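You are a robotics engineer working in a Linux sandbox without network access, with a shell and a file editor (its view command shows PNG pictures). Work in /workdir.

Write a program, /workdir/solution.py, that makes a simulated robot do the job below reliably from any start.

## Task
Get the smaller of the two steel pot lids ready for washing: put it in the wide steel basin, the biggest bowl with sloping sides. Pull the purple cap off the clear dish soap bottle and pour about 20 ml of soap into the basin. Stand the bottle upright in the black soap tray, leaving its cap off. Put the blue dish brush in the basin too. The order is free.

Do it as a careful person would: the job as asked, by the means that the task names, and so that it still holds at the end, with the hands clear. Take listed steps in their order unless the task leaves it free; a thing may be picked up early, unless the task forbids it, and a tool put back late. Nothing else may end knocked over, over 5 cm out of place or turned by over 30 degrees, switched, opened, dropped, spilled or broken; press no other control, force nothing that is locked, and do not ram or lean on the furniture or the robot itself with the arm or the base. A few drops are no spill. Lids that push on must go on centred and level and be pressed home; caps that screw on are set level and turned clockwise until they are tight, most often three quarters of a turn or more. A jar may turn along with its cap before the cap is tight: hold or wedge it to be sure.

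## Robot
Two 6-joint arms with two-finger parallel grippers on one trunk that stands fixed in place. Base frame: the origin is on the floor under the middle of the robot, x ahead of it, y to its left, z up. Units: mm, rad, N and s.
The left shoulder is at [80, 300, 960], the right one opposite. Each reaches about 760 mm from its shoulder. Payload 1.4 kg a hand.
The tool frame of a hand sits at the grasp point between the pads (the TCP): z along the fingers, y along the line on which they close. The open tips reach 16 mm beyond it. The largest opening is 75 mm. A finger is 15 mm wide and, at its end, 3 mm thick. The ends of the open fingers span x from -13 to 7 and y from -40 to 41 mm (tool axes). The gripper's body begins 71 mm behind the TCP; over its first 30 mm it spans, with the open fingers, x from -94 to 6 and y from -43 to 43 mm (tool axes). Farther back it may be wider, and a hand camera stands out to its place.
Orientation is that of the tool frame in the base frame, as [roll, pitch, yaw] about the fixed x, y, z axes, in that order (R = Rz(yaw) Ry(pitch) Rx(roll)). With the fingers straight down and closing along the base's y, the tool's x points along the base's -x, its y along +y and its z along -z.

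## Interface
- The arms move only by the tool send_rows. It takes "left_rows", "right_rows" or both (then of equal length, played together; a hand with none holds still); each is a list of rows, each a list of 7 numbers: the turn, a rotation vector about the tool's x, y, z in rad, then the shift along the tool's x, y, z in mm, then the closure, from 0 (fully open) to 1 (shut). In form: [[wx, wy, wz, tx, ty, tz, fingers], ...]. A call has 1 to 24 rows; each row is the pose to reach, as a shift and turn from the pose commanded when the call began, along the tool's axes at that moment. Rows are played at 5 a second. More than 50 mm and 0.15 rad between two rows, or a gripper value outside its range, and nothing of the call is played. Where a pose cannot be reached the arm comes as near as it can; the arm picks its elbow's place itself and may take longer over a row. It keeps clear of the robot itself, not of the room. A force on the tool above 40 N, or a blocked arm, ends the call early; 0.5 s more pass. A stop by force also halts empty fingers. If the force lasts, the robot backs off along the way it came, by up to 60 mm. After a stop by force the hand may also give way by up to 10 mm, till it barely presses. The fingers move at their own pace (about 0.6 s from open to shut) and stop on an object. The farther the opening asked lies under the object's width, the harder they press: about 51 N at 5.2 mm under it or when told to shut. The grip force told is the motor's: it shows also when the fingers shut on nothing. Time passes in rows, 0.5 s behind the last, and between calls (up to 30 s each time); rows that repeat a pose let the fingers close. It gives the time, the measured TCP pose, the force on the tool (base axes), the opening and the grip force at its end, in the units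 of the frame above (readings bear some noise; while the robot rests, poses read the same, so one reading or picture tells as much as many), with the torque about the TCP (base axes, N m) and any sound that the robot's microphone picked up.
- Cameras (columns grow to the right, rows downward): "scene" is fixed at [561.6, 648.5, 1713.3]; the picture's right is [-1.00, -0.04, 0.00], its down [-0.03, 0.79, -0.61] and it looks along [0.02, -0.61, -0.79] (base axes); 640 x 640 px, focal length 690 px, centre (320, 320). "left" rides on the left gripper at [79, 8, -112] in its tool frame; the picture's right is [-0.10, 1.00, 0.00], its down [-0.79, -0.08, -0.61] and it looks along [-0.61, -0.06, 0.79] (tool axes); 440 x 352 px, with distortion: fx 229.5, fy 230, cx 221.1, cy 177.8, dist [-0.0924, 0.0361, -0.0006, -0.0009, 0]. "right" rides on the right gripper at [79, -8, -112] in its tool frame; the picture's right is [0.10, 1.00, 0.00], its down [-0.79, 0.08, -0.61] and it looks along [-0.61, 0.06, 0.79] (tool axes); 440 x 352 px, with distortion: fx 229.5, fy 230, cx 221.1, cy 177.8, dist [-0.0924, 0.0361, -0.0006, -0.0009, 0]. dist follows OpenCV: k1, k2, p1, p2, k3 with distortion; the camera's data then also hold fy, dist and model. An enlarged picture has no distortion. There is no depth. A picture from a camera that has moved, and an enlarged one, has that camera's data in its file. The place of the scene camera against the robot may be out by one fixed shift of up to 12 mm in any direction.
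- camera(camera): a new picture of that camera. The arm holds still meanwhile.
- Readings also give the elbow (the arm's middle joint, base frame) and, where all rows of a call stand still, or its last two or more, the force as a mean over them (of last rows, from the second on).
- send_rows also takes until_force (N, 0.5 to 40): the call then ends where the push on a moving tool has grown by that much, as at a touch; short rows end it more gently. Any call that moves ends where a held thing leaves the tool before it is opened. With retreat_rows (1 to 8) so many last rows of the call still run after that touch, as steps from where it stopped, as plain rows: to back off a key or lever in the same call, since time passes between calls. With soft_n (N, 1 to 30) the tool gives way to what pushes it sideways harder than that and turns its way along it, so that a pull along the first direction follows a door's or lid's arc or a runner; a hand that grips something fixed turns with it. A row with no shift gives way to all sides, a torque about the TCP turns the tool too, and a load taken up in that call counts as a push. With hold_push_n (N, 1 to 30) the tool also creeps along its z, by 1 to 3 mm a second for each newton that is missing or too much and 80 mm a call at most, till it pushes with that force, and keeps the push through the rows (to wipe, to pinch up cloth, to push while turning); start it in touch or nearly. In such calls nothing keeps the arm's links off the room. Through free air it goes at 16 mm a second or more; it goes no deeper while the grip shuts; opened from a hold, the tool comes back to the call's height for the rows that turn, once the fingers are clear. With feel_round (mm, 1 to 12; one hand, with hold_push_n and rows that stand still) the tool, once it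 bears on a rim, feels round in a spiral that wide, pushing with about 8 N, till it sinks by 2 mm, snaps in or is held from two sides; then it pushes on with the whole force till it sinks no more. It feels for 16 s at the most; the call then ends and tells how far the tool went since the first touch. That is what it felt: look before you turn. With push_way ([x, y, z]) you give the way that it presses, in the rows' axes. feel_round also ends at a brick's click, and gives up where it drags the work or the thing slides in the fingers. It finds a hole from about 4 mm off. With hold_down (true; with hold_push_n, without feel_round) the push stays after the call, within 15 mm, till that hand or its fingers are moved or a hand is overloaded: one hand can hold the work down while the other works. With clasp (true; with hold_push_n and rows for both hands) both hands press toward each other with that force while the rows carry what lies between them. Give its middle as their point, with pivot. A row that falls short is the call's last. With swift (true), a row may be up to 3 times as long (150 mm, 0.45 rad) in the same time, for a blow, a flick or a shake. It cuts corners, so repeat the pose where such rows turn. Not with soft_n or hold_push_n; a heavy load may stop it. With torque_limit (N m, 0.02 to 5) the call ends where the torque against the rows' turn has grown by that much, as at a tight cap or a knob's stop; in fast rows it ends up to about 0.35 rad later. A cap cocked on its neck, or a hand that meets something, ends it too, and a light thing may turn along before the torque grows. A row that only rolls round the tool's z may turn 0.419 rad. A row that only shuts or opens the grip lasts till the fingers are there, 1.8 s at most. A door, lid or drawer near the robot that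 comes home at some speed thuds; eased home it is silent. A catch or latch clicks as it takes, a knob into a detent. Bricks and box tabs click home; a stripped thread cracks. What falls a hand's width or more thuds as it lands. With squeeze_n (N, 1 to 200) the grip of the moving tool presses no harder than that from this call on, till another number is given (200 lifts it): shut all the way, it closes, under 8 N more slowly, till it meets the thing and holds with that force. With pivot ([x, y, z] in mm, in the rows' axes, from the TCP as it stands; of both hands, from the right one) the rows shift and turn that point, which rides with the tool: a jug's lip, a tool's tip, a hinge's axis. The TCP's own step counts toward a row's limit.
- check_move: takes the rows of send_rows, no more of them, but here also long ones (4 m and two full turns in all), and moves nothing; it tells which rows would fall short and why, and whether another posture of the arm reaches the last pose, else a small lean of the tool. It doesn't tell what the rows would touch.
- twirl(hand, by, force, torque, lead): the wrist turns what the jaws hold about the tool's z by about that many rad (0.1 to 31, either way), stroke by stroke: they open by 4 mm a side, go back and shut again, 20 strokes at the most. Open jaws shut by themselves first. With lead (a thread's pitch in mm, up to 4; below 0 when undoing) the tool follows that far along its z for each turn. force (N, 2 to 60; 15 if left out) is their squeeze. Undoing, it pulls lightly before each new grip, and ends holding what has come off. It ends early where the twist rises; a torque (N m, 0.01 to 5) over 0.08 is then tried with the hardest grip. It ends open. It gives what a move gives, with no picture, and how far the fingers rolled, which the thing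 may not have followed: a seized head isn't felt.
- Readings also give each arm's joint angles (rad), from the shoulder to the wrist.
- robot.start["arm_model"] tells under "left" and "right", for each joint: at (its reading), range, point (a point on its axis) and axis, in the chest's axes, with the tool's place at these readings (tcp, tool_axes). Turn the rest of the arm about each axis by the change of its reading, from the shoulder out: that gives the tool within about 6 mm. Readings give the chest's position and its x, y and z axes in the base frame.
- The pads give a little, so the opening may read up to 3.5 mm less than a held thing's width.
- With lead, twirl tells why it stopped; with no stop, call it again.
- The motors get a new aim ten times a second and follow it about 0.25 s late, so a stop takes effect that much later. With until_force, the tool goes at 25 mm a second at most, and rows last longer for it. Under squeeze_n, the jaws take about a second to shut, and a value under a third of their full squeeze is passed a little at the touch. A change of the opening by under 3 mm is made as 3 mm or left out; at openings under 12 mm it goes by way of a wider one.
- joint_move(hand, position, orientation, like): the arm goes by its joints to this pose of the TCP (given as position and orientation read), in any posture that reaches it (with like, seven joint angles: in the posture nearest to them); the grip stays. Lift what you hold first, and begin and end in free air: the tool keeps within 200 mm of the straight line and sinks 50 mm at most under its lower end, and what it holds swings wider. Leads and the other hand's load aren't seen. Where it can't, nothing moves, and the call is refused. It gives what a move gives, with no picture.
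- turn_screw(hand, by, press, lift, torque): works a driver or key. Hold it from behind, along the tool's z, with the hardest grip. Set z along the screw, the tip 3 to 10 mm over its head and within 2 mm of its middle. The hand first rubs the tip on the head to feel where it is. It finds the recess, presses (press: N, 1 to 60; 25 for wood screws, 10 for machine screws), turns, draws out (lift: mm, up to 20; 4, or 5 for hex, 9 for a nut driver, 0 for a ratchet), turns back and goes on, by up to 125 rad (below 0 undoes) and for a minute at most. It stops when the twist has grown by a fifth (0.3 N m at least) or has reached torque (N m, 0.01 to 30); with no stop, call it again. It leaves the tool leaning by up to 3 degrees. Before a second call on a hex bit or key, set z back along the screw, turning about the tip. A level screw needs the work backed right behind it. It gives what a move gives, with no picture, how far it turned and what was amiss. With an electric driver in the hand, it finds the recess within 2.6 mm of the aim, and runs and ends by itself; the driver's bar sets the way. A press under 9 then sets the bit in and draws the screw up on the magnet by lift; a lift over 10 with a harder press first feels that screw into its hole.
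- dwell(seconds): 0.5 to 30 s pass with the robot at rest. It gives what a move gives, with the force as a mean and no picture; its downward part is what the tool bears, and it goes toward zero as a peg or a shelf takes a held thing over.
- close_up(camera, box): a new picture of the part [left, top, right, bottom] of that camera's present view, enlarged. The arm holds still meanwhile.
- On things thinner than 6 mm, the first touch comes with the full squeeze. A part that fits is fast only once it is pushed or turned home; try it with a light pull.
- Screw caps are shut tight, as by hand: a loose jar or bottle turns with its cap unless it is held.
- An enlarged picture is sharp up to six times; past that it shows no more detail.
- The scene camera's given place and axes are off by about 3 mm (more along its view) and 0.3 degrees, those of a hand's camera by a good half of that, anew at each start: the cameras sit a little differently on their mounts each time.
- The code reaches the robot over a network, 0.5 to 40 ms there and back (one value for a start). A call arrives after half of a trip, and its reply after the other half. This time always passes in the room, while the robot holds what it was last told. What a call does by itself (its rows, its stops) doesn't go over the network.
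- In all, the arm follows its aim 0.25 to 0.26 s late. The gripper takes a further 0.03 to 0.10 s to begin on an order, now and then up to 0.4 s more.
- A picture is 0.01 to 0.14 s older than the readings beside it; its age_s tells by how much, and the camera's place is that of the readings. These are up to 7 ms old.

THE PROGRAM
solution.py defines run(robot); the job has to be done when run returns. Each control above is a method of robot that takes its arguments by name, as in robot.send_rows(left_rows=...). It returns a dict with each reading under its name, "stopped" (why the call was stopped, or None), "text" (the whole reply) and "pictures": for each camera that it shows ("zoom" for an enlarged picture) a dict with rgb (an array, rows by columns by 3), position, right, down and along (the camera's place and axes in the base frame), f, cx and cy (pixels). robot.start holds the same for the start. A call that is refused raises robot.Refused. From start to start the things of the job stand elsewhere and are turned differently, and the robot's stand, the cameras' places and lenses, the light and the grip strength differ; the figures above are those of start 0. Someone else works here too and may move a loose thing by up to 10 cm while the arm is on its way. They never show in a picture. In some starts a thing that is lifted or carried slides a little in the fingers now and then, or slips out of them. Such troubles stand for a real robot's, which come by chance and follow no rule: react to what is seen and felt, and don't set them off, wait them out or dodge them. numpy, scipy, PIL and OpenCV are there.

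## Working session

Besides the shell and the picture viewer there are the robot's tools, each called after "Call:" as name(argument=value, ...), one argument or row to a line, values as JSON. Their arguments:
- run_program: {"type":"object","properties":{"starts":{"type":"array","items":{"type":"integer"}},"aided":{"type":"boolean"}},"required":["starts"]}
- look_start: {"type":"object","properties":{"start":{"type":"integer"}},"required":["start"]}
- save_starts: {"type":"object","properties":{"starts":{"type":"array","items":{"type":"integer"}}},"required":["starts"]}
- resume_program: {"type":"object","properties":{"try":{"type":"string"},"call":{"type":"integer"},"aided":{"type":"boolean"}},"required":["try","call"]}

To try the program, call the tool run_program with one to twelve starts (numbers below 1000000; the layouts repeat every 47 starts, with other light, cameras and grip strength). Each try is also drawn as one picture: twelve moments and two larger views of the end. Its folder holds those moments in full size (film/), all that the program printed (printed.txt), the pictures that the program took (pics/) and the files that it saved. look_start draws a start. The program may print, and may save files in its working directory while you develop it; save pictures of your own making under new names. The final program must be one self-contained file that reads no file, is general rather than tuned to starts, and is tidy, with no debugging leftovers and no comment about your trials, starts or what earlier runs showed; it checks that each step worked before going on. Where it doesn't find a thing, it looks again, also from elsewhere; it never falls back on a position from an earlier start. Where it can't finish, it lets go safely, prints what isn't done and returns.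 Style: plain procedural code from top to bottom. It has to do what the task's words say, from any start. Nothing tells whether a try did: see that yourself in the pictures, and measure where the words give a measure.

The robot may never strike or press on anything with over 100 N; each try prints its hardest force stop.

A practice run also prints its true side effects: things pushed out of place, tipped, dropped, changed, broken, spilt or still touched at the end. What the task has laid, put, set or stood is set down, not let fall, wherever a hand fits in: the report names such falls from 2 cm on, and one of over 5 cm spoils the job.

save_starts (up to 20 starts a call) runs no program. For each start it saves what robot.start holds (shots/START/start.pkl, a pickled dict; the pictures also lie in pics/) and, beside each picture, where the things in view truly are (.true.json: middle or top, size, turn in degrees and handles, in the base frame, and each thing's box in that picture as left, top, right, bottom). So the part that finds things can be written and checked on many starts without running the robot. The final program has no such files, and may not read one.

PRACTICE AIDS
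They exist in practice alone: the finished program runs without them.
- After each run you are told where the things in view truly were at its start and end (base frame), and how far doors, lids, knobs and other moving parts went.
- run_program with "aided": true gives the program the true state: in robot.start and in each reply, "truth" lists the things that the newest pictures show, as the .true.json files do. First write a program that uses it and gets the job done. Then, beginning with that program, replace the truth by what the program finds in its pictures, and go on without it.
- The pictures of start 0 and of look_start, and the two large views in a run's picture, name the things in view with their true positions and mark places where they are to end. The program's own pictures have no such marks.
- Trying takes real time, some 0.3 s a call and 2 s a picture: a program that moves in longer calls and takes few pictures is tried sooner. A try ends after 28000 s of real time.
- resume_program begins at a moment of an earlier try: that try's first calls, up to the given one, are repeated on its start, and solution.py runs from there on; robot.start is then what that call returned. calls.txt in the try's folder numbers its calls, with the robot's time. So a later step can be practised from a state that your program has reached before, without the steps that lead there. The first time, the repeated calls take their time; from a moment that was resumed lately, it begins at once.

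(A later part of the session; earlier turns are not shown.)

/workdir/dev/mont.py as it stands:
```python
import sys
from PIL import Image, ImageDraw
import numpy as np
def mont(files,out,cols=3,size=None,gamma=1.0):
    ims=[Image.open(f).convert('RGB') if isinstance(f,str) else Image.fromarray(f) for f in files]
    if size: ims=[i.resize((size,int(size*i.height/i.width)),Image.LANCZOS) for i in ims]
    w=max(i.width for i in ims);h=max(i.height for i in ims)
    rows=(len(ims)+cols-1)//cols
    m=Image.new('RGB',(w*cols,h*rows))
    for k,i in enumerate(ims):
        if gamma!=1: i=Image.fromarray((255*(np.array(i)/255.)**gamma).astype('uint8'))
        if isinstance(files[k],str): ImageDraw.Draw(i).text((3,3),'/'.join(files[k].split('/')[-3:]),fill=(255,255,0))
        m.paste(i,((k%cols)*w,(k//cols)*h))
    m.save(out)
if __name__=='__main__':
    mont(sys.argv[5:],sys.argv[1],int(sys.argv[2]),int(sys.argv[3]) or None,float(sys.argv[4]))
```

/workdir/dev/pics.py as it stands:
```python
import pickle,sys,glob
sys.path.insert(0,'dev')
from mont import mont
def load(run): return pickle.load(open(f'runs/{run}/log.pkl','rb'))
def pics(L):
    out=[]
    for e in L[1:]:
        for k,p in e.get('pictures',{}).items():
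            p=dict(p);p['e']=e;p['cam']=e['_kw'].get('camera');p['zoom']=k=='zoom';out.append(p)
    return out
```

Call:
run_program(
  starts=[60,58,71,77,2,6,8,9],
  aided=true,
)

```text
start 60: the program ran to its end; ended at 404 s after 280 calls; force stops 0; side effects: none; picture: runs/030_start60/film.png
truly, at the start (base frame, mm): small steel lid middle [810.0, 334.0, 887.0], turned -105.0 degrees; steel basin middle [740.0, 60.0, 905.0], turned -180.0 degrees; dish soap bottle middle [700.0, -120.0, 942.0], turned 180.0 degrees; dish brush middle [720.0, -180.0, 880.0], turned -180.0 degrees; soap tray middle [725.0, -319.0, 877.0], turned 180.0 degrees; scouring pad middle [746.0, -329.0, 870.0]; bottle cap middle [700.0, -120.0, 1015.0], turned 180.0 degrees
truly, at the end (base frame, mm): small steel lid middle [708.0, 66.0, 895.0], turned -133.0 degrees; steel basin middle [708.0, 68.0, 905.0], turned 178.0 degrees; dish soap bottle middle [670.0, -334.0, 945.0], turned -151.0 degrees; black soap tray top [720.0, -320.0, 863.0], turned -180.0 degrees; dish brush middle [688.0, 100.0, 934.0], turned -16.0 degrees; soap tray middle [725.0, -320.0, 877.0], turned -180.0 degrees; scouring pad middle [746.0, -329.0, 870.0]
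truly, parts that move: top drawer slides from 0 (shut) to 515 (open) mm: -0 at the start, -0 to -0 on the way, -0 at the end; second drawer slides from 0 (shut) to 515 (open) mm: 0 at the start, 0 to 0 on the way, 0 at the end; right low cupboard door turns from 0 (shut) to 108 (open) degrees: 0 at the start, 0 to 0 on the way, 0 at the end

start 58: the program ran to its end; ended at 324 s after 207 calls; force stops 0; side effects: none; picture: runs/030_start58/film.png
truly, at the start (base frame, mm): small steel lid middle [682.0, 379.0, 887.0], turned -32.0 degrees; steel basin middle [673.0, 83.0, 905.0], turned 86.0 degrees; dish soap bottle middle [705.0, -111.0, 942.0], turned 89.0 degrees; black soap tray top [670.0, -320.0, 863.0], turned 180.0 degrees; dish brush middle [670.0, -180.0, 880.0], turned -180.0 degrees; soap tray middle [675.0, -319.0, 877.0], turned 180.0 degrees; kitchen scale tare button middle [614.0, 625.0, 879.0], slid to -0.0 (shut 0.0, open 2.0); scouring pad middle [696.0, -329.0, 870.0]; bottle cap middle [705.0, -111.0, 1015.0], turned 89.0 degrees; kitchen scale middle [700.0, 680.0, 869.0], turned -90.0 degrees
truly, at the end (base frame, mm): small steel lid middle [670.0, 84.0, 895.0], turned -57.0 degrees; steel basin middle [674.0, 83.0, 905.0], turned 88.0 degrees; dish soap bottle middle [626.0, -348.0, 945.0], turned 128.0 degrees; black soap tray top [670.0, -320.0, 863.0], turned -180.0 degrees; dish brush middle [651.0, 120.0, 932.0], turned -17.0 degrees; soap tray middle [675.0, -319.0, 877.0], turned -180.0 degrees; scouring pad middle [696.0, -329.0, 870.0]; bottle cap middle [616.0, 553.0, 872.0], turned -83.0 degrees; kitchen scale tare button middle [614.0, 625.0, 879.0], slid to -0.0 (shut 0.0, open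 2.0)
truly, parts that move: kitchen scale tare button slides from 0 (shut) to 2 (open) mm: -0 at the start, -0 to -0 on the way, -0 at the end; top drawer slides from 0 (shut) to 515 (open) mm: -0 at the start, -0 to -0 on the way, -0 at the end; second drawer slides from 0 (shut) to 515 (open) mm: 0 at the start, 0 to 0 on the way, 0 at the end; induction plate heat dial turns from 210 (shut) to 0 (open) degrees: 210 at the start, 210 to 210 on the way, 210 at the end; kettle switch turns from 0 (shut) to 14 (open) degrees: 0 at the start, 0 to 0 on the way, 0 at the end

start 71: the program ran to its end; ended at 720 s after 390 calls; force stops 0; side effects: dish soap tipped; picture: runs/030_start71/film.png
truly, at the start (base frame, mm): small steel lid middle [628.0, 422.0, 887.0], turned 0.0 degrees; steel basin middle [720.0, 179.0, 905.0], turned -88.0 degrees; dish soap bottle middle [639.0, -59.0, 942.0], turned -19.0 degrees; black soap tray top [670.0, -270.0, 863.0], turned 180.0 degrees; dish brush middle [670.0, -130.0, 880.0], turned -180.0 degrees; soap tray middle [675.0, -269.0, 877.0], turned 180.0 degrees; scouring pad middle [696.0, -279.0, 870.0]; bottle cap middle [639.0, -59.0, 1015.0], turned -19.0 degrees; kitchen scale middle [700.0, 730.0, 869.0], turned -90.0 degrees
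truly, at the end (base frame, mm): small steel lid middle [704.0, 191.0, 895.0], turned -20.0 degrees; steel basin middle [709.0, 191.0, 905.0], turned -87.0 degrees; dish soap bottle middle [636.0, 28.0, 881.0], turned 27.0 degrees; black soap tray top [670.0, -270.0, 863.0], turned 180.0 degrees; dish brush middle [682.0, 216.0, 932.0], turned -10.0 degrees; soap tray middle [675.0, -269.0, 877.0], turned 180.0 degrees; scouring pad middle [696.0, -279.0, 870.0]; bottle cap middle [647.0, 626.0, 873.0], turned 143.0 degrees
truly, parts that move: top drawer slides from 0 (shut) to 515 (open) mm: -0 at the start, -0 to -0 on the way, -0 at the end; second drawer slides from 0 (shut) to 515 (open) mm: 0 at the start, 0 to 0 on the way, 0 at the end; kettle switch turns from 0 (shut) to 14 (open) degrees: 0 at the start, 0 to 0 on the way, 0 at the end
  [22] STOP stopped in row 6 (right hand): the held thing left the tool; the commanded pose is now the measured one
pull_cap: stopped in row 6 (right hand): the held thing left the tool; the commanded pose is now the measured one
pour: row 1 steps farther than a row can; nothing moved
pour: row 1 steps farther than a row can; nothing moved
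pour: row 1 steps farther than a row can; nothing moved
pour: row 1 steps farther than a row can; nothing moved
pour: row 1 steps farther than a row can; nothing moved
Not done: pour, stand bottle
brush_to_basin: the handle is not where it was
brush_to_basin: the handle is not where it was

start 77: the program ran to its end; ended at 522 s after 288 calls; force stops 0; side effects: dish soap tipped; picture: runs/030_start77/film.png
truly, at the start (base frame, mm): small steel lid middle [727.0, 367.0, 887.0], turned -34.0 degrees; steel basin middle [690.0, 110.0, 905.0], turned -180.0 degrees; dish soap bottle middle [623.0, -60.0, 942.0], turned -18.0 degrees; black soap tray top [670.0, -270.0, 863.0], turned 180.0 degrees; dish brush middle [670.0, -130.0, 880.0], turned -180.0 degrees; soap tray middle [675.0, -269.0, 877.0], turned 180.0 degrees; scouring pad middle [696.0, -279.0, 870.0]; bottle cap middle [623.0, -60.0, 1015.0], turned -18.0 degrees; kitchen scale tare button middle [614.0, 675.0, 879.0], slid to -0.0 (shut 0.0, open 2.0)
truly, at the end (base frame, mm): small steel lid middle [672.0, 125.0, 895.0], turned -51.0 degrees; steel basin middle [675.0, 124.0, 905.0], turned -173.0 degrees; dish soap bottle middle [261.0, 73.0, 21.0], turned 15.0 degrees; black soap tray top [670.0, -270.0, 863.0], turned 180.0 degrees; dish brush middle [652.0, 152.0, 933.0], turned -11.0 degrees; soap tray middle [675.0, -269.0, 877.0], turned 180.0 degrees; scouring pad middle [696.0, -279.0, 870.0]; bottle cap middle [634.0, 563.0, 872.0], turned 180.0 degrees
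truly, parts that move: kitchen scale tare button slides from 0 (shut) to 2 (open) mm: -0 at the start, -0 to -0 on the way, -0 at the end; top drawer slides from 0 (shut) to 515 (open) mm: -0 at the start, -0 to -0 on the way, -0 at the end; second drawer slides from 0 (shut) to 515 (open) mm: 0 at the start, 0 to 0 on the way, 0 at the end
pour: only -3 ml of soap come out
pour: only -3 ml of soap come out
pour: only -3 ml of soap come out
pour: only -3 ml of soap come out
pour: only -3 ml of soap come out
Not done: pour, stand bottle
brush_to_basin: the brush is not to be seen in the basin

start 2: the program ran to its end; ended at 325 s after 204 calls; force stops 0; side effects: none; picture: runs/030_start2/film.png
truly, at the start (base frame, mm): small steel lid middle [641.0, 351.0, 887.0], turned 178.0 degrees; steel basin middle [690.0, 110.0, 905.0], turned -180.0 degrees; dish soap bottle middle [650.0, -70.0, 942.0], turned 180.0 degrees; black soap tray top [670.0, -270.0, 863.0], turned 180.0 degrees; dish brush middle [670.0, -130.0, 880.0], turned -180.0 degrees; soap tray middle [675.0, -269.0, 877.0], turned 180.0 degrees; scouring pad middle [696.0, -279.0, 870.0]; kitchen scale tare button middle [614.0, 675.0, 879.0], slid to -0.0 (shut 0.0, open 2.0); bottle cap middle [650.0, -70.0, 1015.0], turned 180.0 degrees; kitchen scale middle [700.0, 730.0, 869.0], turned -90.0 degrees
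truly, at the end (base frame, mm): small steel lid middle [688.0, 111.0, 895.0], turned 156.0 degrees; steel basin middle [692.0, 110.0, 905.0], turned 180.0 degrees; dish soap bottle middle [614.0, -292.0, 945.0], turned -149.0 degrees; black soap tray top [670.0, -270.0, 863.0], turned -180.0 degrees; dish brush middle [662.0, 159.0, 934.0], turned -12.0 degrees; soap tray middle [675.0, -269.0, 877.0], turned -180.0 degrees; scouring pad middle [696.0, -279.0, 870.0]; bottle cap middle [639.0, 575.0, 872.0], turned 3.0 degrees
truly, parts that move: kitchen scale tare button slides from 0 (shut) to 2 (open) mm: -0 at the start, -0 to -0 on the way, -0 at the end; top drawer slides from 0 (shut) to 515 (open) mm: -0 at the start, -0 to -0 on the way, -0 at the end; second drawer slides from 0 (shut) to 515 (open) mm: 0 at the start, 0 to 0 on the way, 0 at the end; right low cupboard door turns from 0 (shut) to 108 (open) degrees: 0 at the start, 0 to 0 on the way, 0 at the end

start 6: the program ran to its end; ended at 541 s after 311 calls; force stops 0; side effects: dish soap tipped; picture: runs/030_start6/film.png
truly, at the start (base frame, mm): small steel lid middle [628.0, 419.0, 887.0], turned -24.0 degrees; steel basin middle [640.0, 110.0, 905.0], turned -180.0 degrees; dish soap bottle middle [643.0, -64.0, 942.0], turned -8.0 degrees; black soap tray top [620.0, -270.0, 863.0], turned 180.0 degrees; dish brush middle [620.0, -130.0, 880.0], turned -180.0 degrees; soap tray middle [625.0, -269.0, 877.0], turned 180.0 degrees; scouring pad middle [646.0, -279.0, 870.0]; bottle cap middle [643.0, -64.0, 1015.0], turned -8.0 degrees; kitchen scale middle [650.0, 730.0, 869.0], turned -90.0 degrees; steel tumbler middle [810.0, -400.0, 911.0], turned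 180.0 degrees; top drawer middle [779.0, -145.0, 724.0], slid to -0.0 (shut 0.0, open 515.0)
truly, at the end (base frame, mm): small steel lid middle [634.0, 104.0, 895.0], turned -46.0 degrees; steel basin middle [634.0, 105.0, 905.0], turned -166.0 degrees; dish soap bottle middle [607.0, -65.0, 881.0], turned 49.0 degrees; black soap tray top [620.0, -270.0, 863.0], turned 180.0 degrees; dish brush middle [613.0, 128.0, 933.0], turned -16.0 degrees; soap tray middle [625.0, -269.0, 877.0], turned 180.0 degrees; scouring pad middle [646.0, -279.0, 870.0]
truly, parts that move: top drawer slides from 0 (shut) to 515 (open) mm: -0 at the start, -0 to -0 on the way, -0 at the end; second drawer slides from 0 (shut) to 515 (open) mm: 0 at the start, 0 to 0 on the way, 0 at the end; induction plate heat dial turns from 210 (shut) to 0 (open) degrees: 210 at the start, 210 to 210 on the way, 210 at the end; kettle switch turns from 0 (shut) to 14 (open) degrees: 0 at the start, 0 to 0 on the way, 0 at the end
pour: row 1 steps farther than a row can; nothing moved
pour: row 1 steps farther than a row can; nothing moved
pour: row 1 steps farther than a row can; nothing moved
pour: row 1 steps farther than a row can; nothing moved
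pour: row 1 steps farther than a row can; nothing moved
Not done: pour, stand bottle

start 8: the program ran to its end; ended at 309 s after 214 calls; force stops 0; side effects: none; picture: runs/030_start8/film.png
truly, at the start (base frame, mm): small steel lid middle [697.0, 457.0, 887.0], turned -109.0 degrees; steel basin middle [690.0, 110.0, 905.0], turned -180.0 degrees; dish soap bottle middle [592.0, -63.0, 942.0], turned -171.0 degrees; black soap tray top [670.0, -270.0, 863.0], turned 180.0 degrees; dish brush middle [670.0, -130.0, 880.0], turned -180.0 degrees; soap tray middle [675.0, -269.0, 877.0], turned 180.0 degrees; scouring pad middle [696.0, -279.0, 870.0]; bottle cap middle [592.0, -63.0, 1015.0], turned -171.0 degrees; kitchen scale middle [700.0, 730.0, 869.0], turned -90.0 degrees
truly, at the end (base frame, mm): small steel lid middle [697.0, 457.0, 887.0], turned -109.0 degrees; steel basin middle [679.0, 119.0, 905.0], turned -176.0 degrees; dish soap bottle middle [624.0, -284.0, 945.0], turned -149.0 degrees; black soap tray top [670.0, -270.0, 863.0], turned 180.0 degrees; dish brush middle [650.0, 144.0, 928.0], turned -14.0 degrees; bottle cap middle [636.0, 279.0, 872.0], turned -25.0 degrees; soap tray middle [675.0, -270.0, 877.0], turned 180.0 degrees; scouring pad middle [696.0, -279.0, 870.0]
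truly, parts that move: top drawer slides from 0 (shut) to 515 (open) mm: -0 at the start, -0 to -0 on the way, -0 at the end; right low cupboard door turns from 0 (shut) to 108 (open) degrees: 0 at the start, 0 to 0 on the way, 0 at the end; second drawer slides from 0 (shut) to 515 (open) mm: 0 at the start, 0 to 0 on the way, 0 at the end
lid_to_basin: the lid is not where it was
lid_to_basin: the lid is not where it was
lid_to_basin: the lid is not where it was
lid_to_basin: the lid is not where it was
lid_to_basin: the lid is not where it was
Not done: lid to basin
brush_to_basin: the brush is not to be seen in the basin

start 9: the program ran to its end; ended at 326 s after 209 calls; force stops 0; side effects: none; picture: runs/030_start9/film.png
truly, at the start (base frame, mm): small steel lid middle [660.0, 388.0, 887.0], turned 111.0 degrees; steel basin middle [690.0, 110.0, 905.0], turned -180.0 degrees; dish soap bottle middle [650.0, -70.0, 942.0], turned 180.0 degrees; dish brush middle [670.0, -130.0, 880.0], turned -180.0 degrees; soap tray middle [675.0, -269.0, 877.0], turned 180.0 degrees; scouring pad middle [696.0, -279.0, 870.0]; bottle cap middle [650.0, -70.0, 1015.0], turned 180.0 degrees; kitchen scale middle [700.0, 730.0, 869.0], turned -90.0 degrees
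truly, at the end (base frame, mm): small steel lid middle [684.0, 108.0, 895.0], turned 84.0 degrees; steel basin middle [687.0, 110.0, 905.0], turned -180.0 degrees; dish soap bottle middle [627.0, -266.0, 945.0], turned -153.0 degrees; black soap tray top [670.0, -270.0, 863.0], turned -180.0 degrees; dish brush middle [665.0, 135.0, 932.0], turned -19.0 degrees; soap tray middle [675.0, -269.0, 877.0], turned -180.0 degrees; scouring pad middle [696.0, -279.0, 870.0]
truly, parts that move: top drawer slides from 0 (shut) to 515 (open) mm: -0 at the start, -0 to -0 on the way, -0 at the end; second drawer slides from 0 (shut) to 515 (open) mm: 0 at the start, 0 to 0 on the way, 0 at the end; induction plate heat dial turns from 210 (shut) to 0 (open) degrees: 210 at the start, 210 to 210 on the way, 210 at the end; right low cupboard door turns from 0 (shut) to 108 (open) degrees: 0 at the start, 0 to 0 on the way, 0 at the end
```

```bash
cd /workdir; for s in 71 77 6; do echo == $s; grep -v 'sight' runs/030_start$s/dbg.txt | head -38 | cut -c1-150; done
```

```text
== 71
[6] find basin [730. 178. 951.] 0 0.94
[7] find cap [ 648.4  -65.2 1015. ] 0 0.89
[13] turn [  0.7 -19.   24.1] ([639.0, -59.0, 942.0], -19.0, 0)
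[20] grasp bottle 40.9
[21] offset [-2.   2.3 12.8] 0.74
[22] TROUBLE pull_cap stopped in row 6 (right hand): the held thing left the tool; the commanded pose is now the measured one
[26] lower 77.6 [ 0.   4.4  1.7 -0.1]
[27] down bottle ([642.0, -58.0, 943.0], -19.0, 2)
[31] find basin [730. 178. 951.] 0 0.94
[32] find cap [ 655.2  -66.6 1015. ] 0 0.9
[38] turn [  0.7 -15.   24.1] ([646.0, -60.0, 942.0], -19.0, 0)
[46] grasp bottle 41.2
[47] offset [-3.   2.1 14.2] 0.74
[63] grasp bottle 25.8
[64] pull 1.6 25.5 41.2
[65] pull 3.0 25.2 41.2
[66] pull 84.2 25.2 41.2
[69] collar -15.75 1.98
[70] find basin [730. 178. 951.] 0 0.93
[78] lower 55.88 [0.  0.  7.8 8.  1.2 0.4]
[79] down cap ([671.0, 645.0, 895.0], -177.0, 14)
[84] find basin [730. 178. 951.] 0 0.93
[89] collar -14.5 1.53
[90] level -114.25 0.43
[90] full 88.73
[96] check basin [2. 2. 0.] 0.84
[99] tipped 90.57 90.17 ([735.0, 48.0, 1026.0], 46.0, 90)
[103] collar -10.0 2.0
[104] level -116.0 0.26
[104] poured 13.12
[107] check basin [0. 2. 0.] 0.76
[110] tipped 92.59 92.13 ([737.0, 49.0, 1014.0], 47.0, 91)
[117] collar -10.5 1.74
[118] level -116.0 0.27
[118] poured 12.08
[121] check basin [ 0. -2.  0.] 0.87
[124] tipped 94.92 94.92 ([735.0, 51.0, 1033.0], 47.0, 94)
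[128] collar -10.5 1.88
== 77
[9] find basin [688. 104. 951.] 0 0.93
[10] find cap [ 616.   -74.7 1015. ] 0 0.77
[16] turn [  0.7 -11.   17.9] ([623.0, -60.0, 942.0], -18.0, 0)
[25] grasp bottle 41.4
[26] offset [10.5 13.3  7.7] 0.71
[38] grasp bottle 25.2
[39] pull 0.9 25.2 41.4
[40] pull 56.8 25.2 41.4
[43] collar -16.75 2.04
[44] find basin [688. 104. 951.] 0 0.92
[53] lower 51.99 [ 0.   3.   6.5  7.4  6.1  1.  -0.2]
[54] down cap ([633.0, 564.0, 875.0], 177.0, 3)
[59] find basin [688. 104. 951.] 0 0.93
[64] collar -16.5 1.88
[65] level -112.5 0.48
[65] full 96.6
[68] check basin [0. 0. 0.] 0.76
[71] tipped 88.6 88.86 ([755.0, 19.0, 1036.0], 40.0, 90)
[75] collar -20.75 1.84
[76] level -114.0 0.44
[76] poured -5.77
[82] check basin [2. 2. 0.] 0.75
[85] tipped 92.6 92.7 ([753.0, 19.0, 1049.0], 37.0, 94)
[89] collar -20.75 1.78
[90] level -112.0 0.44
[90] poured -9.97
[96] check basin [0. 0. 0.] 0.76
[99] tipped 96.6 96.48 ([754.0, 16.0, 1047.0], 36.0, 97)
[103] collar -22.5 1.81
[104] level -117.0 0.44
[104] poured -3.15
[109] check basin [ 0. -2.  0.] 0.78
[112] tipped 100.6 100.25 ([754.0, 16.0, 1053.0], 37.0, 101)
[116] collar -22.75 1.75
[117] level -117.0 0.45
[117] poured -3.67
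[123] check basin [0. 2. 0.] 0.78
[126] tipped 104.6 104.1 ([754.0, 15.0, 1058.0], 37.0, 105)
== 6
[6] find basin [646. 112. 951.] 0 0.85
[7] find cap [ 649.9  -67.9 1015. ] 0 0.94
[11] turn [ 0.7 -4.  21. ] ([643.0, -64.0, 942.0], -8.0, 0)
[21] grasp bottle 41.2
[22] offset [-0.  0.  0.] 0.48
[40] grasp bottle 25.8
[41] pull 1.3 25.5 41.2
[42] pull 3.5 25.3 41.2
[43] pull 71.4 25.3 41.2
[46] collar -17.5 2.1
[47] find basin [646. 112. 951.] 0 0.86
[60] lower 31.83 [ 0.  -0.2  6.3  6.5  6.5  8.7  6.9  6.6  0.3  0.9]
[61] down cap ([596.0, 590.0, 879.0], -177.0, 6)
[66] find basin [646. 112. 951.] 0 0.86
[71] collar -17.25 1.97
[72] level -114.75 0.41
[72] full 93.45
[75] check basin [0. 6. 0.] 0.63
[78] tipped 89.39 89.35 ([719.0, 23.0, 1026.0], 43.0, 87)
[85] collar -17.5 1.97
[86] level -114.5 0.39
[86] poured -1.05
[89] check basin [0. 0. 0.] 0.6
[92] tipped 93.39 93.46 ([719.0, 30.0, 1030.0], 44.0, 91)
[96] collar -17.0 2.01
[97] level -114.5 0.39
[97] poured 0.0
[102] short right 5.98
[103] check basin [ 0. -2.  0.] 0.6
[106] tipped 97.39 96.74 ([717.0, 30.0, 1025.0], 44.0, 94)
[113] collar -17.5 2.07
[114] level -114.75 0.39
[114] poured -0.53
[117] check basin [0. 2. 0.] 0.61
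[120] tipped 101.39 100.54 ([719.0, 29.0, 1039.0], 44.0, 98)
[127] collar -17.5 1.9
[128] level -115.0 0.39
[128] poured 0.0
```

```bash
cd /workdir && cat > /tmp/v.py <<'E'
import sys;sys.path.insert(0,'dev')
from pics import *
ims=[]
for run,ns in (('030_start71',(90,104)),('030_start77',(65,)),('030_start6',(72,128)),('030_start58',None),('030_start2',None),('030_start9',None)):
    L=load(run)
    P=[p for p in pics(L) if 'soap_left' in p['e']['_from'] and 'collar_height' not in p['e']['_from']]
    ims+=[p['rgb'][::-1,::-1].copy() for p in P if (ns and p['e']['_n'] in ns) or (not ns and p is P[0])]
mont(ims,'view/a.png',4,380)
E
python3 /tmp/v.py; for s in 60 58 2 8 9; do echo == $s; grep -E 'turn|level|full|poured|tipped|grasp bottle' runs/030_start$s/dbg.txt | cut -c1-100|tr '\n' '|'; done
```

```text
== 60
[16] turn [ 0.9  4.  24.1] ([700.0, -120.0, 942.0], 180.0, 0)|[24] grasp bottle 41.1|[39] grasp bottle 25.5|[71] level -137.5 0.21|[71] full 40.95|[77] tipped 99.0 98.21 ([776.0, -52.0, 1052.0], -146.0, 97)|[85] level -139.25 0.22|[85] poured 3.15|[91] tipped 103.0 102.27 ([777.0, -50.0, 1056.0], -146.0, 101)|[96] level -145.25 0.19|[96] poured 15.75|[102] tipped 104.25 103.36 ([777.0, -48.0, 1059.0], -146.0, 102)|[110] level -148.25 0.23|[110] poured 23.1|== 58
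[11] turn [  0.9 -94.   21. ] ([705.0, -111.0, 942.0], 89.0, 0)|[19] grasp bottle 62.1|[34] grasp bottle 25.5|[65] level -138.0 0.26|[65] full 41.48|[71] tipped 99.0 98.26 ([737.0, -8.0, 1059.0], -70.0, 100)|[79] level -140.25 0.28|[79] poured 4.2|[85] tipped 103.0 102.15 ([740.0, -7.0, 1063.0], -69.0, 103)|[90] level -146.25 0.18|[90] poured 16.27|[97] tipped 104.1 103.28 ([741.0, -8.0, 1061.0], -71.0, 105)|[102] level -149.75 0.19|[102] poured 23.1|== 2
[13] turn [ 0.8  4.  21. ] ([650.0, -70.0, 942.0], 180.0, 0)|[21] grasp bottle 41.2|[35] grasp bottle 25.5|[64] level -140.25 0.16|[64] full 26.78|[73] tipped 99.0 98.25 ([734.0, 5.0, 1067.0], -145.0, 97)|[81] level -141.75 0.17|[81] poured 3.68|[87] tipped 103.0 102.58 ([732.0, 10.0, 1064.0], -145.0, 101)|[92] level -147.5 0.17|[92] poured 15.23|[98] tipped 104.4 103.5 ([730.0, 8.0, 1065.0], -145.0, 101)|[106] level -150.75 0.17|[106] poured 26.78|== 8
[13] turn [ 0.9 11.  24.1] ([592.0, -63.0, 942.0], -171.0, 0)|[22] grasp bottle 40.9|[36] grasp bottle 25.9|[66] level -139.25 0.19|[66] full 35.18|[73] tipped 99.0 98.19 ([734.0, 11.0, 1058.0], -146.0, 98)|[81] level -142.25 0.21|[81] poured 5.78|[87] tipped 103.0 102.01 ([734.0, 15.0, 1067.0], -146.0, 102)|[95] level -148.0 0.21|[95] poured 18.38|== 9
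[11] turn [ 0.9  4.  25.5] ([650.0, -70.0, 942.0], 180.0, 0)|[20] grasp bottle 41.0|[39] grasp bottle 26.3|[70] level -132.75 0.19|[70] full 51.45|[76] tipped 99.0 98.78 ([756.0, 23.0, 1041.0], -134.0, 96)|[81] level -132.0 0.2|[81] poured 0.0|[87] tipped 103.0 102.44 ([756.0, 24.0, 1043.0], -133.0, 100)|[93] level -136.25 0.19|[93] poured 10.5|[99] tipped 105.79 105.04 ([755.0, 26.0, 1048.0], -134.0, 102)|[104] level -141.25 0.16|[104] poured 21.0|
```

View /workdir/view/a.png

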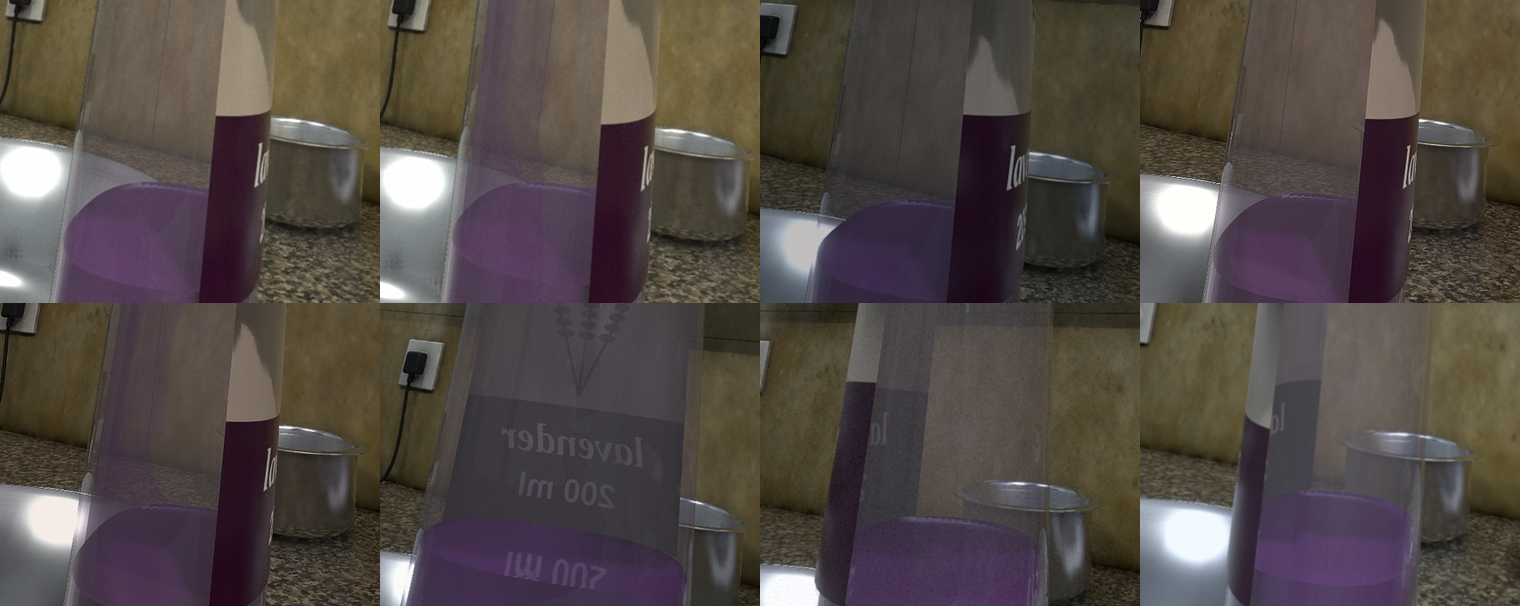

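```bash
cd /workdir && cat > /tmp/v.py <<'E'
import sys;sys.path.insert(0,'dev')
from pics import *
ims=[]
for run in ('030_start2','030_start60','030_start6'):
    L=load(run)
    P=[p for p in pics(L) if 'soap_left' in p['e']['_from'] and 'collar_height' not in p['e']['_from']]
    print(run,len(P),[p['e']['_n'] for p in P])
    ims+=[p['rgb'][::-1,::-1][140:,60:400].copy() for p in (P if len(P)==4 else P[-4:])]
mont(ims,'view/a.png',4,340,0.7)
E
python3 /tmp/v.py; sed -n 38,62p runs/030_start6/dbg.txt | cut -c1-120; grep -v sight runs/030_start77/dbg.txt | sed -n 39,70p | cut -c1-120
```

```text
030_start2 4 [64, 81, 92, 106]
030_start60 4 [71, 85, 96, 110]
030_start6 7 [72, 86, 97, 114, 128, 142, 153]
[114] level -114.75 0.39
[114] poured -0.53
[117] check basin [0. 2. 0.] 0.61
[120] tipped 101.39 100.54 ([719.0, 29.0, 1039.0], 44.0, 98)
[127] collar -17.5 1.9
[128] level -115.0 0.39
[128] poured 0.0
[131] check basin [0. 0. 0.] 0.6
[134] tipped 105.39 104.51 ([719.0, 31.0, 1040.0], 44.0, 102)
[139] short right 4.18
[141] collar -17.5 1.9
[142] level -115.0 0.41
[142] poured 0.0
[145] check basin [0. 0. 0.] 0.61
[148] tipped 109.39 108.66 ([719.0, 33.0, 1048.0], 44.0, 106)
[152] collar -17.0 1.93
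[153] level -114.5 0.39
[153] poured 0.0
[156] check basin [0. 0. 0.] 0.63
[156] TROUBLE pour row 1 steps farther than a row can; nothing moved
[157] find basin [646. 118. 951.] 0 0.62
[162] full 93.45
[165] check basin [ 0. -2.  0.] 0.61
[165] TROUBLE pour row 1 steps farther than a row can; nothing moved
[166] find basin [646. 116. 951.] 0 0.61
[130] collar -22.25 1.75
[131] level -116.5 0.45
[131] poured -3.67
[136] short right 6.83
[137] check basin [2. 2. 0.] 0.73
[140] tipped 108.6 107.46 ([754.0, 20.0, 1058.0], 37.0, 109)
[144] collar -22.5 1.83
[145] level -116.75 0.44
[145] poured -3.67
[149] check basin [0. 0. 0.] 0.76
[152] tipped 112.6 111.41 ([755.0, 22.0, 1054.0], 37.0, 113)
[156] collar -22.75 1.81
[157] level -117.25 0.45
[157] poured -3.15
[157] TROUBLE pour only -3 ml of soap come out
[158] find basin [688. 104. 951.] 0 0.93
[164] full 96.6
[164] TROUBLE pour only -3 ml of soap come out
[165] find basin [688. 104. 951.] 0 0.93
[168] full 96.6
[168] TROUBLE pour only -3 ml of soap come out
[169] find basin [688. 104. 951.] 0 0.93
[172] full 96.6
[172] TROUBLE pour only -3 ml of soap come out
[173] find basin [688. 104. 951.] 0 0.93
[176] full 96.6
[176] TROUBLE pour only -3 ml of soap come out
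[194] lower 44.0 [0.  3.5 3.5 8.5 1.4 7.4 3.4 2.3 9.6 6.6 7.1 6.3 6.3 3.3 0.4 0.5]
[195] down bottle ([628.0, -57.0, 943.0], -14.0, 2)
[202] find basin [688. 104. 951.] 0 0.93
[204] find lid [725.8 363.1 908. ] 0 0.58
[214] grasp lid 40.2
```

View /workdir/view/a.png

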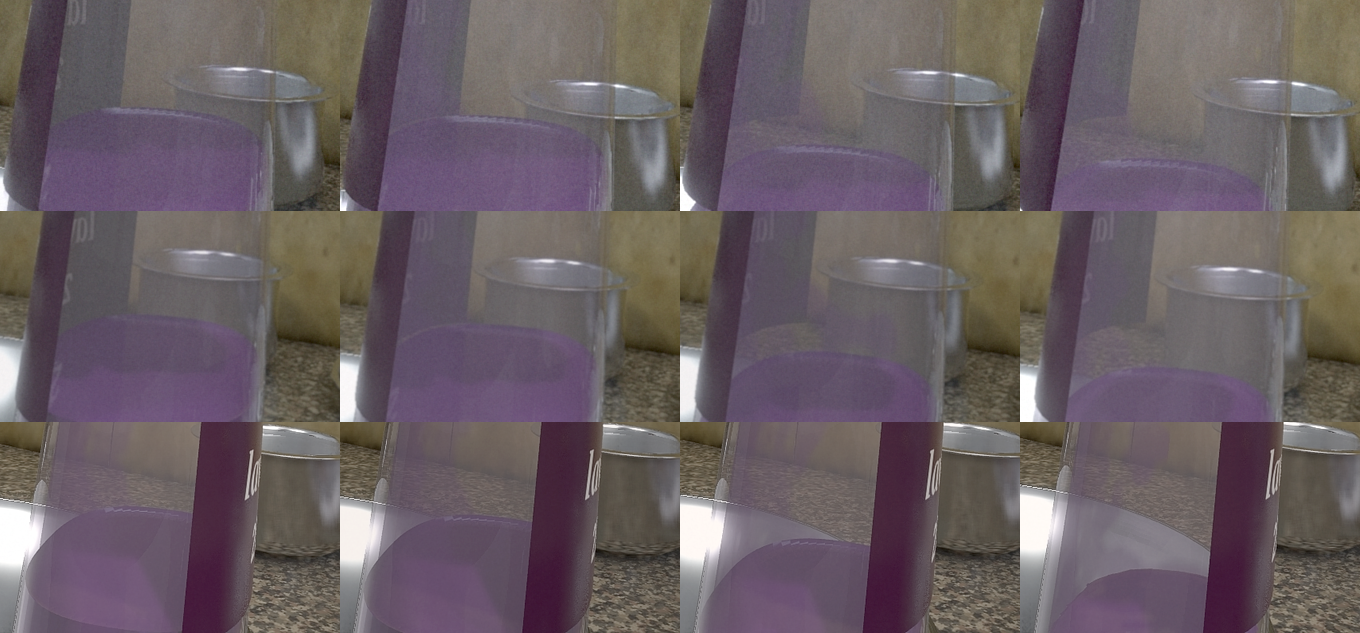

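```bash
cd /workdir && cat > /tmp/v.py <<'E'
import sys;sys.path.insert(0,'dev')
from pics import *
ims=[]
for run,ks in (('030_start71',(0,1,2)),('030_start77',(0,1,3)),('030_start2',(0,2,3))):
    L=load(run)
    P=[p for p in pics(L) if 'soap_left' in p['e']['_from'] and 'collar_height' in p['e']['_from']]
    Q=[p for p in pics(L) if 'soap_left' in p['e']['_from'] and 'collar_height' not in p['e']['_from']]
    import numpy as np
    ims+=[np.vstack([P[k]['rgb'][::-1,::-1][60:290,70:370],Q[k]['rgb'][::-1,::-1][60:,70:370]]) for k in ks]
mont(ims,'view/a.png',9,300,0.7)
E
python3 /tmp/v.py; for s in 60 58 2 8 9 71 77; do echo == $s; grep -E 'collar' runs/030_start$s/dbg.txt | cut -d' ' -f1,3|tr '\n' '|'; done; cat dev/mont.py
```

```text
== 60
[45] -15.25|[70] -15.0|[84] -15.25|[95] -15.25|[109] -14.75|[126] -16.75|== 58
[40] -15.5|[64] -15.75|[78] -16.0|[89] -16.25|[101] -16.5|[118] -21.5|== 2
[40] -11.5|[63] -11.0|[80] -10.75|[91] -11.0|[105] -8.75|[123] -11.75|== 8
[42] -14.75|[65] -14.0|[80] -14.25|[94] -14.0|[112] -16.75|== 9
[45] -15.0|[69] -15.25|[80] -14.5|[92] -13.75|[103] -13.75|[120] -22.0|== 71
[69] -15.75|[89] -14.5|[103] -10.0|[117] -10.5|[128] -10.5|[139] -10.25|[154] -10.25|[165] -11.0|[176] -10.0|[187] -10.75|[198] -10.25|[209] -10.5|== 77
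[43] -16.75|[64] -16.5|[75] -20.75|[89] -20.75|[103] -22.5|[116] -22.75|[130] -22.25|[144] -22.5|[156] -22.75|import sys
from PIL import Image, ImageDraw
import numpy as np
def mont(files,out,cols=3,size=None,gamma=1.0):
    ims=[Image.open(f).convert('RGB') if isinstance(f,str) else Image.fromarray(f) for f in files]
    if size: ims=[i.resize((size,int(size*i.height/i.width)),Image.LANCZOS) for i in ims]
    w=max(i.width for i in ims);h=max(i.height for i in ims)
    rows=(len(ims)+cols-1)//cols
    m=Image.new('RGB',(w*cols,h*rows))
    for k,i in enumerate(ims):
        if gamma!=1: i=Image.fromarray((255*(np.array(i)/255.)**gamma).astype('uint8'))
        if isinstance(files[k],str): ImageDraw.Draw(i).text((3,3),'/'.join(files[k].split('/')[-3:]),fill=(255,255,0))
        m.paste(i,((k%cols)*w,(k//cols)*h))
    m.save(out)
if __name__=='__main__':
    mont(sys.argv[5:],sys.argv[1],int(sys.argv[2]),int(sys.argv[3]) or None,float(sys.argv[4]))
```

View /workdir/view/a.png

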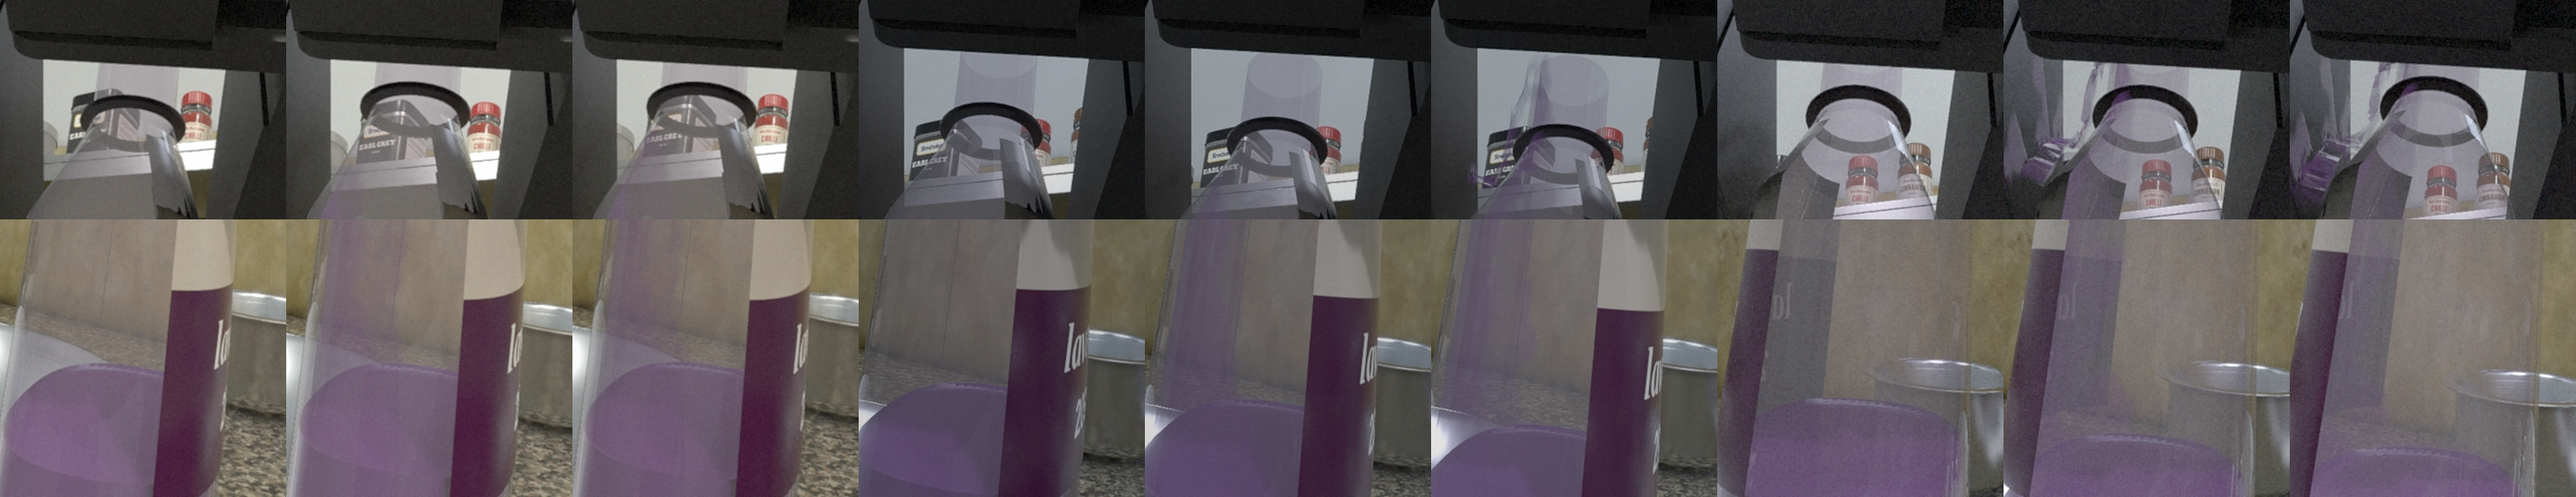

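```bash
cd /workdir && sed -n '/find lid/,/find brush/p' runs/030_start8/dbg.txt | head -14 | cut -c1-130; for s in 60 58 71 77 2 6 8 9; do echo == $s; grep -E 'handle|lies|grasp brush|down brush|down lid' runs/030_start$s/dbg.txt | cut -c1-130; done; cat > /tmp/v.py <<'E'
import sys;sys.path.insert(0,'dev')
from pics import *
L=load('030_start8')
P=[p for p in pics(L) if 'take_lid' in p['e']['_from'] and p['zoom']]
ims=[p['rgb'] for p in P[:3]]
ims+=[p['rgb'] for p in pics(L) if 'lies_in_basin' in p['e']['_from']][:1]
L=load('030_start71')
ims+=[p['rgb'] for p in pics(L) if 'pass_brush' in p['e']['_from']][:4]
mont(ims,'view/a.png',4,380,0.8)
E
python3 /tmp/v.py
```

```text
[117] find lid [691.7 452.1 908. ] 0 0.69
[119] sight lid [782.6 479.2 842.4] [ 90.9  27.1 -65.6] [0. 0.] 0.37
[119] TROUBLE lid_to_basin the lid is not where it was
[123] find basin [682. 102. 951.] 0 0.87
[125] find lid [691.7 452.1 908. ] 0 0.69
[127] sight lid [784.2 480.5 842.8] [ 92.5  28.4 -65.2] [0. 0.] 0.36
[127] TROUBLE lid_to_basin the lid is not where it was
[131] find basin [682. 102. 951.] 0 0.87
[133] find lid [691.7 452.1 908. ] 0 0.69
[135] sight lid [691.7 457.4 910.9] [0.  5.3 2.9] [0. 0.] 0.44
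[135] TROUBLE lid_to_basin the lid is not where it was
[139] find basin [682. 102. 951.] 0 0.87
[141] find lid [691.7 452.1 908. ] 0 0.69
[143] sight lid [691.9 457.4 910.8] [0.2 5.3 2.8] [0. 0.] 0.43
== 60
[223] down lid ([734.0, 54.0, 908.0], -130.0, 7)
[228] lies lid [-17.8   3.2  -6.6] 0.74 ([715.0, 61.0, 895.0], -134.0, 2)
[246] grasp brush 16.6
[254] sight handle [424.   59.  929.3] [-5.7  1.6 -9.6] [4. 3.] 0.79
[256] sight handle [424.8  59.1 925.5] [ 0.8  0.1 -3.9] [ 0. -3.] 0.76
[259] sight handle [425.7  58.9 923.7] [ 0.9 -0.2 -1.8] [0. 0.] 0.6
[262] grasp brush 24.4
[276] down brush ([699.0, 99.0, 938.0], -18.0, 18)
[280] lies brush [ 6.7 -4.7  5.8] 0.72 ([688.0, 100.0, 934.0], -16.0, 21)
== 58
[154] down lid ([673.0, 82.0, 895.0], -59.0, 4)
[159] lies lid [ 10.4  -7.9 -11.8] 0.66 ([673.0, 82.0, 895.0], -59.0, 3)
[172] grasp brush 15.9
[180] sight handle [439.   57.6 933.9] [10.1  0.8 -4. ] [ 0. -6.] 0.84
[182] sight handle [441.2  57.3 934.1] [ 2.1 -0.3  0.2] [0. 0.] 0.88
[185] sight handle [442.2  57.2 932.5] [ 1.  -0.1 -1.6] [0. 0.] 0.82
[189] grasp brush 24.2
[203] down brush ([658.0, 117.0, 943.0], -17.0, 16)
[207] lies brush [ 2.2 -0.2 -0.7] 0.52 ([651.0, 120.0, 932.0], -17.0, 26)
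== 71
[296] down lid ([718.0, 180.0, 897.0], -22.0, 5)
[301] lies lid [10.8  3.6 -4.4] 0.62 ([718.0, 180.0, 895.0], -22.0, 4)
[318] grasp brush 16.2
[326] sight handle [424.5  58.2 906.8] [ -7.3   4.1 -30.3] [4. 3.] 0.52
[328] sight handle [426.   58.4 905.2] [ 1.5  0.2 -1.6] [ 4. -0.] 0.54
[330] sight handle [427.4  58.3 901.2] [ 1.5 -0.  -4. ] [0. 0.] 0.42
[330] TROUBLE brush_to_basin the handle is not where it was
[340] sight handle [423.7  60.8 913.9] [ -7.    4.2 -23.2] [8. 3.] 0.52
[342] sight handle [423.9  61.2 903.4] [  0.2   0.4 -10.4] [0. 0.] 0.54
[344] sight handle [427.3  61.1 899.8] [ 3.3 -0.1 -3.6] [0. 0.] 0.45
[344] TROUBLE brush_to_basin the handle is not where it was
[354] sight handle [424.9  62.  907.4] [ -8.4   6.9 -33.4] [4. 3.] 0.54
[356] sight handle [426.8  62.1 905.7] [ 1.9  0.2 -1.6] [0. 0.] 0.57
[358] sight handle [426.7  62.2 904. ] [-0.1  0.1 -1.8] [0. 0.] 0.51
[361] sight handle [430.2  62.1 901.6] [ 3.5 -0.2 -2.4] [0. 0.] 0.53
[364] grasp brush 24.1
[380] down brush ([717.0, 204.0, 937.0], -12.0, 18)
[385] lies brush [-1.2 -0.2  0.3] 0.77 ([682.0, 216.0, 932.0], -10.0, 24)
== 77
[231] down lid ([685.0, 112.0, 895.0], -58.0, 3)
[236] lies lid [ 9.7  1.6 -5.7] 0.61 ([685.0, 112.0, 895.0], -58.0, 3)
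[249] grasp brush 16.2
[257] sight handle [434.6  55.1 939.4] [ 3.5 -0.3  0.9] [-0. -3.] 0.74
[259] sight handle [434.8  55.2 938.8] [ 0.2  0.1 -0.6] [0. 3.] 0.88
[261] sight handle [434.2  55.1 940. ] [-0.6 -0.   1.2] [0. 0.] 0.85
[264] grasp brush 24.3
[282] down brush ([674.0, 145.0, 935.0], -19.0, 20)
[286] lies brush [-7.9  2.5  1.7] 0.45 ([652.0, 152.0, 933.0], -11.0, 23)
== 2
[152] down lid ([689.0, 112.0, 895.0], 156.0, 3)
[157] lies lid [ 5.1  6.7 -4.7] 0.75 ([688.0, 112.0, 895.0], 156.0, 4)
[172] grasp brush 15.8
[180] sight handle [450.3  58.3 934.6] [17.2  1.2 -6.3] [ 4.1 -9. ] 0.7
[182] sight handle [451.9  58.1 933.6] [ 1.6 -0.2 -0.9] [0. 0.] 0.73
[185] sight handle [452.1  57.9 931.7] [ 0.2 -0.1 -1.9] [0. 0.] 0.71
[188] grasp brush 24.3
[200] down brush ([658.0, 159.0, 947.0], -15.0, 21)
[204] lies brush [13.4 15.  -8.9] 0.66 ([662.0, 159.0, 934.0], -12.0, 26)
== 6
[251] down lid ([653.0, 95.0, 895.0], -53.0, 4)
[256] lies lid [ 5.3  1.9 -0.2] 0.66 ([640.0, 103.0, 895.0], -46.0, 3)
[269] grasp brush 16.0
[277] sight handle [436.9  60.9 917.7] [  8.    4.8 -19.5] [ 4. -9.] 0.65
[279] sight handle [441.2  59.8 920.5] [ 4.3 -1.2  2.8] [-4. -0.] 0.68
[281] sight handle [443.7  59.3 917.5] [ 2.6 -0.5 -3. ] [0. 0.] 0.71
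[285] grasp brush 24.4
[301] down brush ([626.0, 129.0, 945.0], -15.0, 16)
[306] lies brush [10.2 -8.6 11.5] 0.59 ([613.0, 128.0, 933.0], -16.0, 23)
== 8
[177] grasp brush 16.1
[185] sight handle [449.1  58.3 927.1] [ 17.7   2.8 -12. ] [ 8.1 -9. ] 0.65
[187] sight handle [447.9  58.5 929.6] [-1.2  0.2  2.4] [-4.  3.] 0.74
[189] sight handle [447.7  58.5 929.7] [-0.3  0.1  0.2] [0. 0.] 0.74
[192] grasp brush 24.1
[208] down brush ([667.0, 138.0, 931.0], -18.0, 22)
[212] lies brush [-8.2 -1.  -0.8] 0.47 ([650.0, 144.0, 928.0], -14.0, 25)
== 9
[154] down lid ([691.0, 105.0, 900.0], 85.0, 3)
[159] lies lid [ 6.4  2.2 -0.7] 0.64 ([689.0, 106.0, 895.0], 84.0, 3)
[172] grasp brush 16.2
[180] sight handle [415.9  58.8 927.5] [-15.6   2.3 -12. ] [4. 9.] 0.5
[182] sight handle [415.2  60.9 908.5] [ -0.7   2.1 -18.9] [ 0. -6.] 0.64
[184] sight handle [416.7  60.7 910.3] [ 1.5 -0.2  1.8] [-8.  0.] 0.71
[186] sight handle [416.5  60.3 912.6] [-0.3 -0.4  2.3] [0. 0.] 0.72
[190] grasp brush 24.2
[205] down brush ([682.0, 138.0, 942.0], -17.0, 16)
[209] lies brush [ 6.2 -8.6  8. ] 0.75 ([665.0, 135.0, 932.0], -19.0, 24)
```

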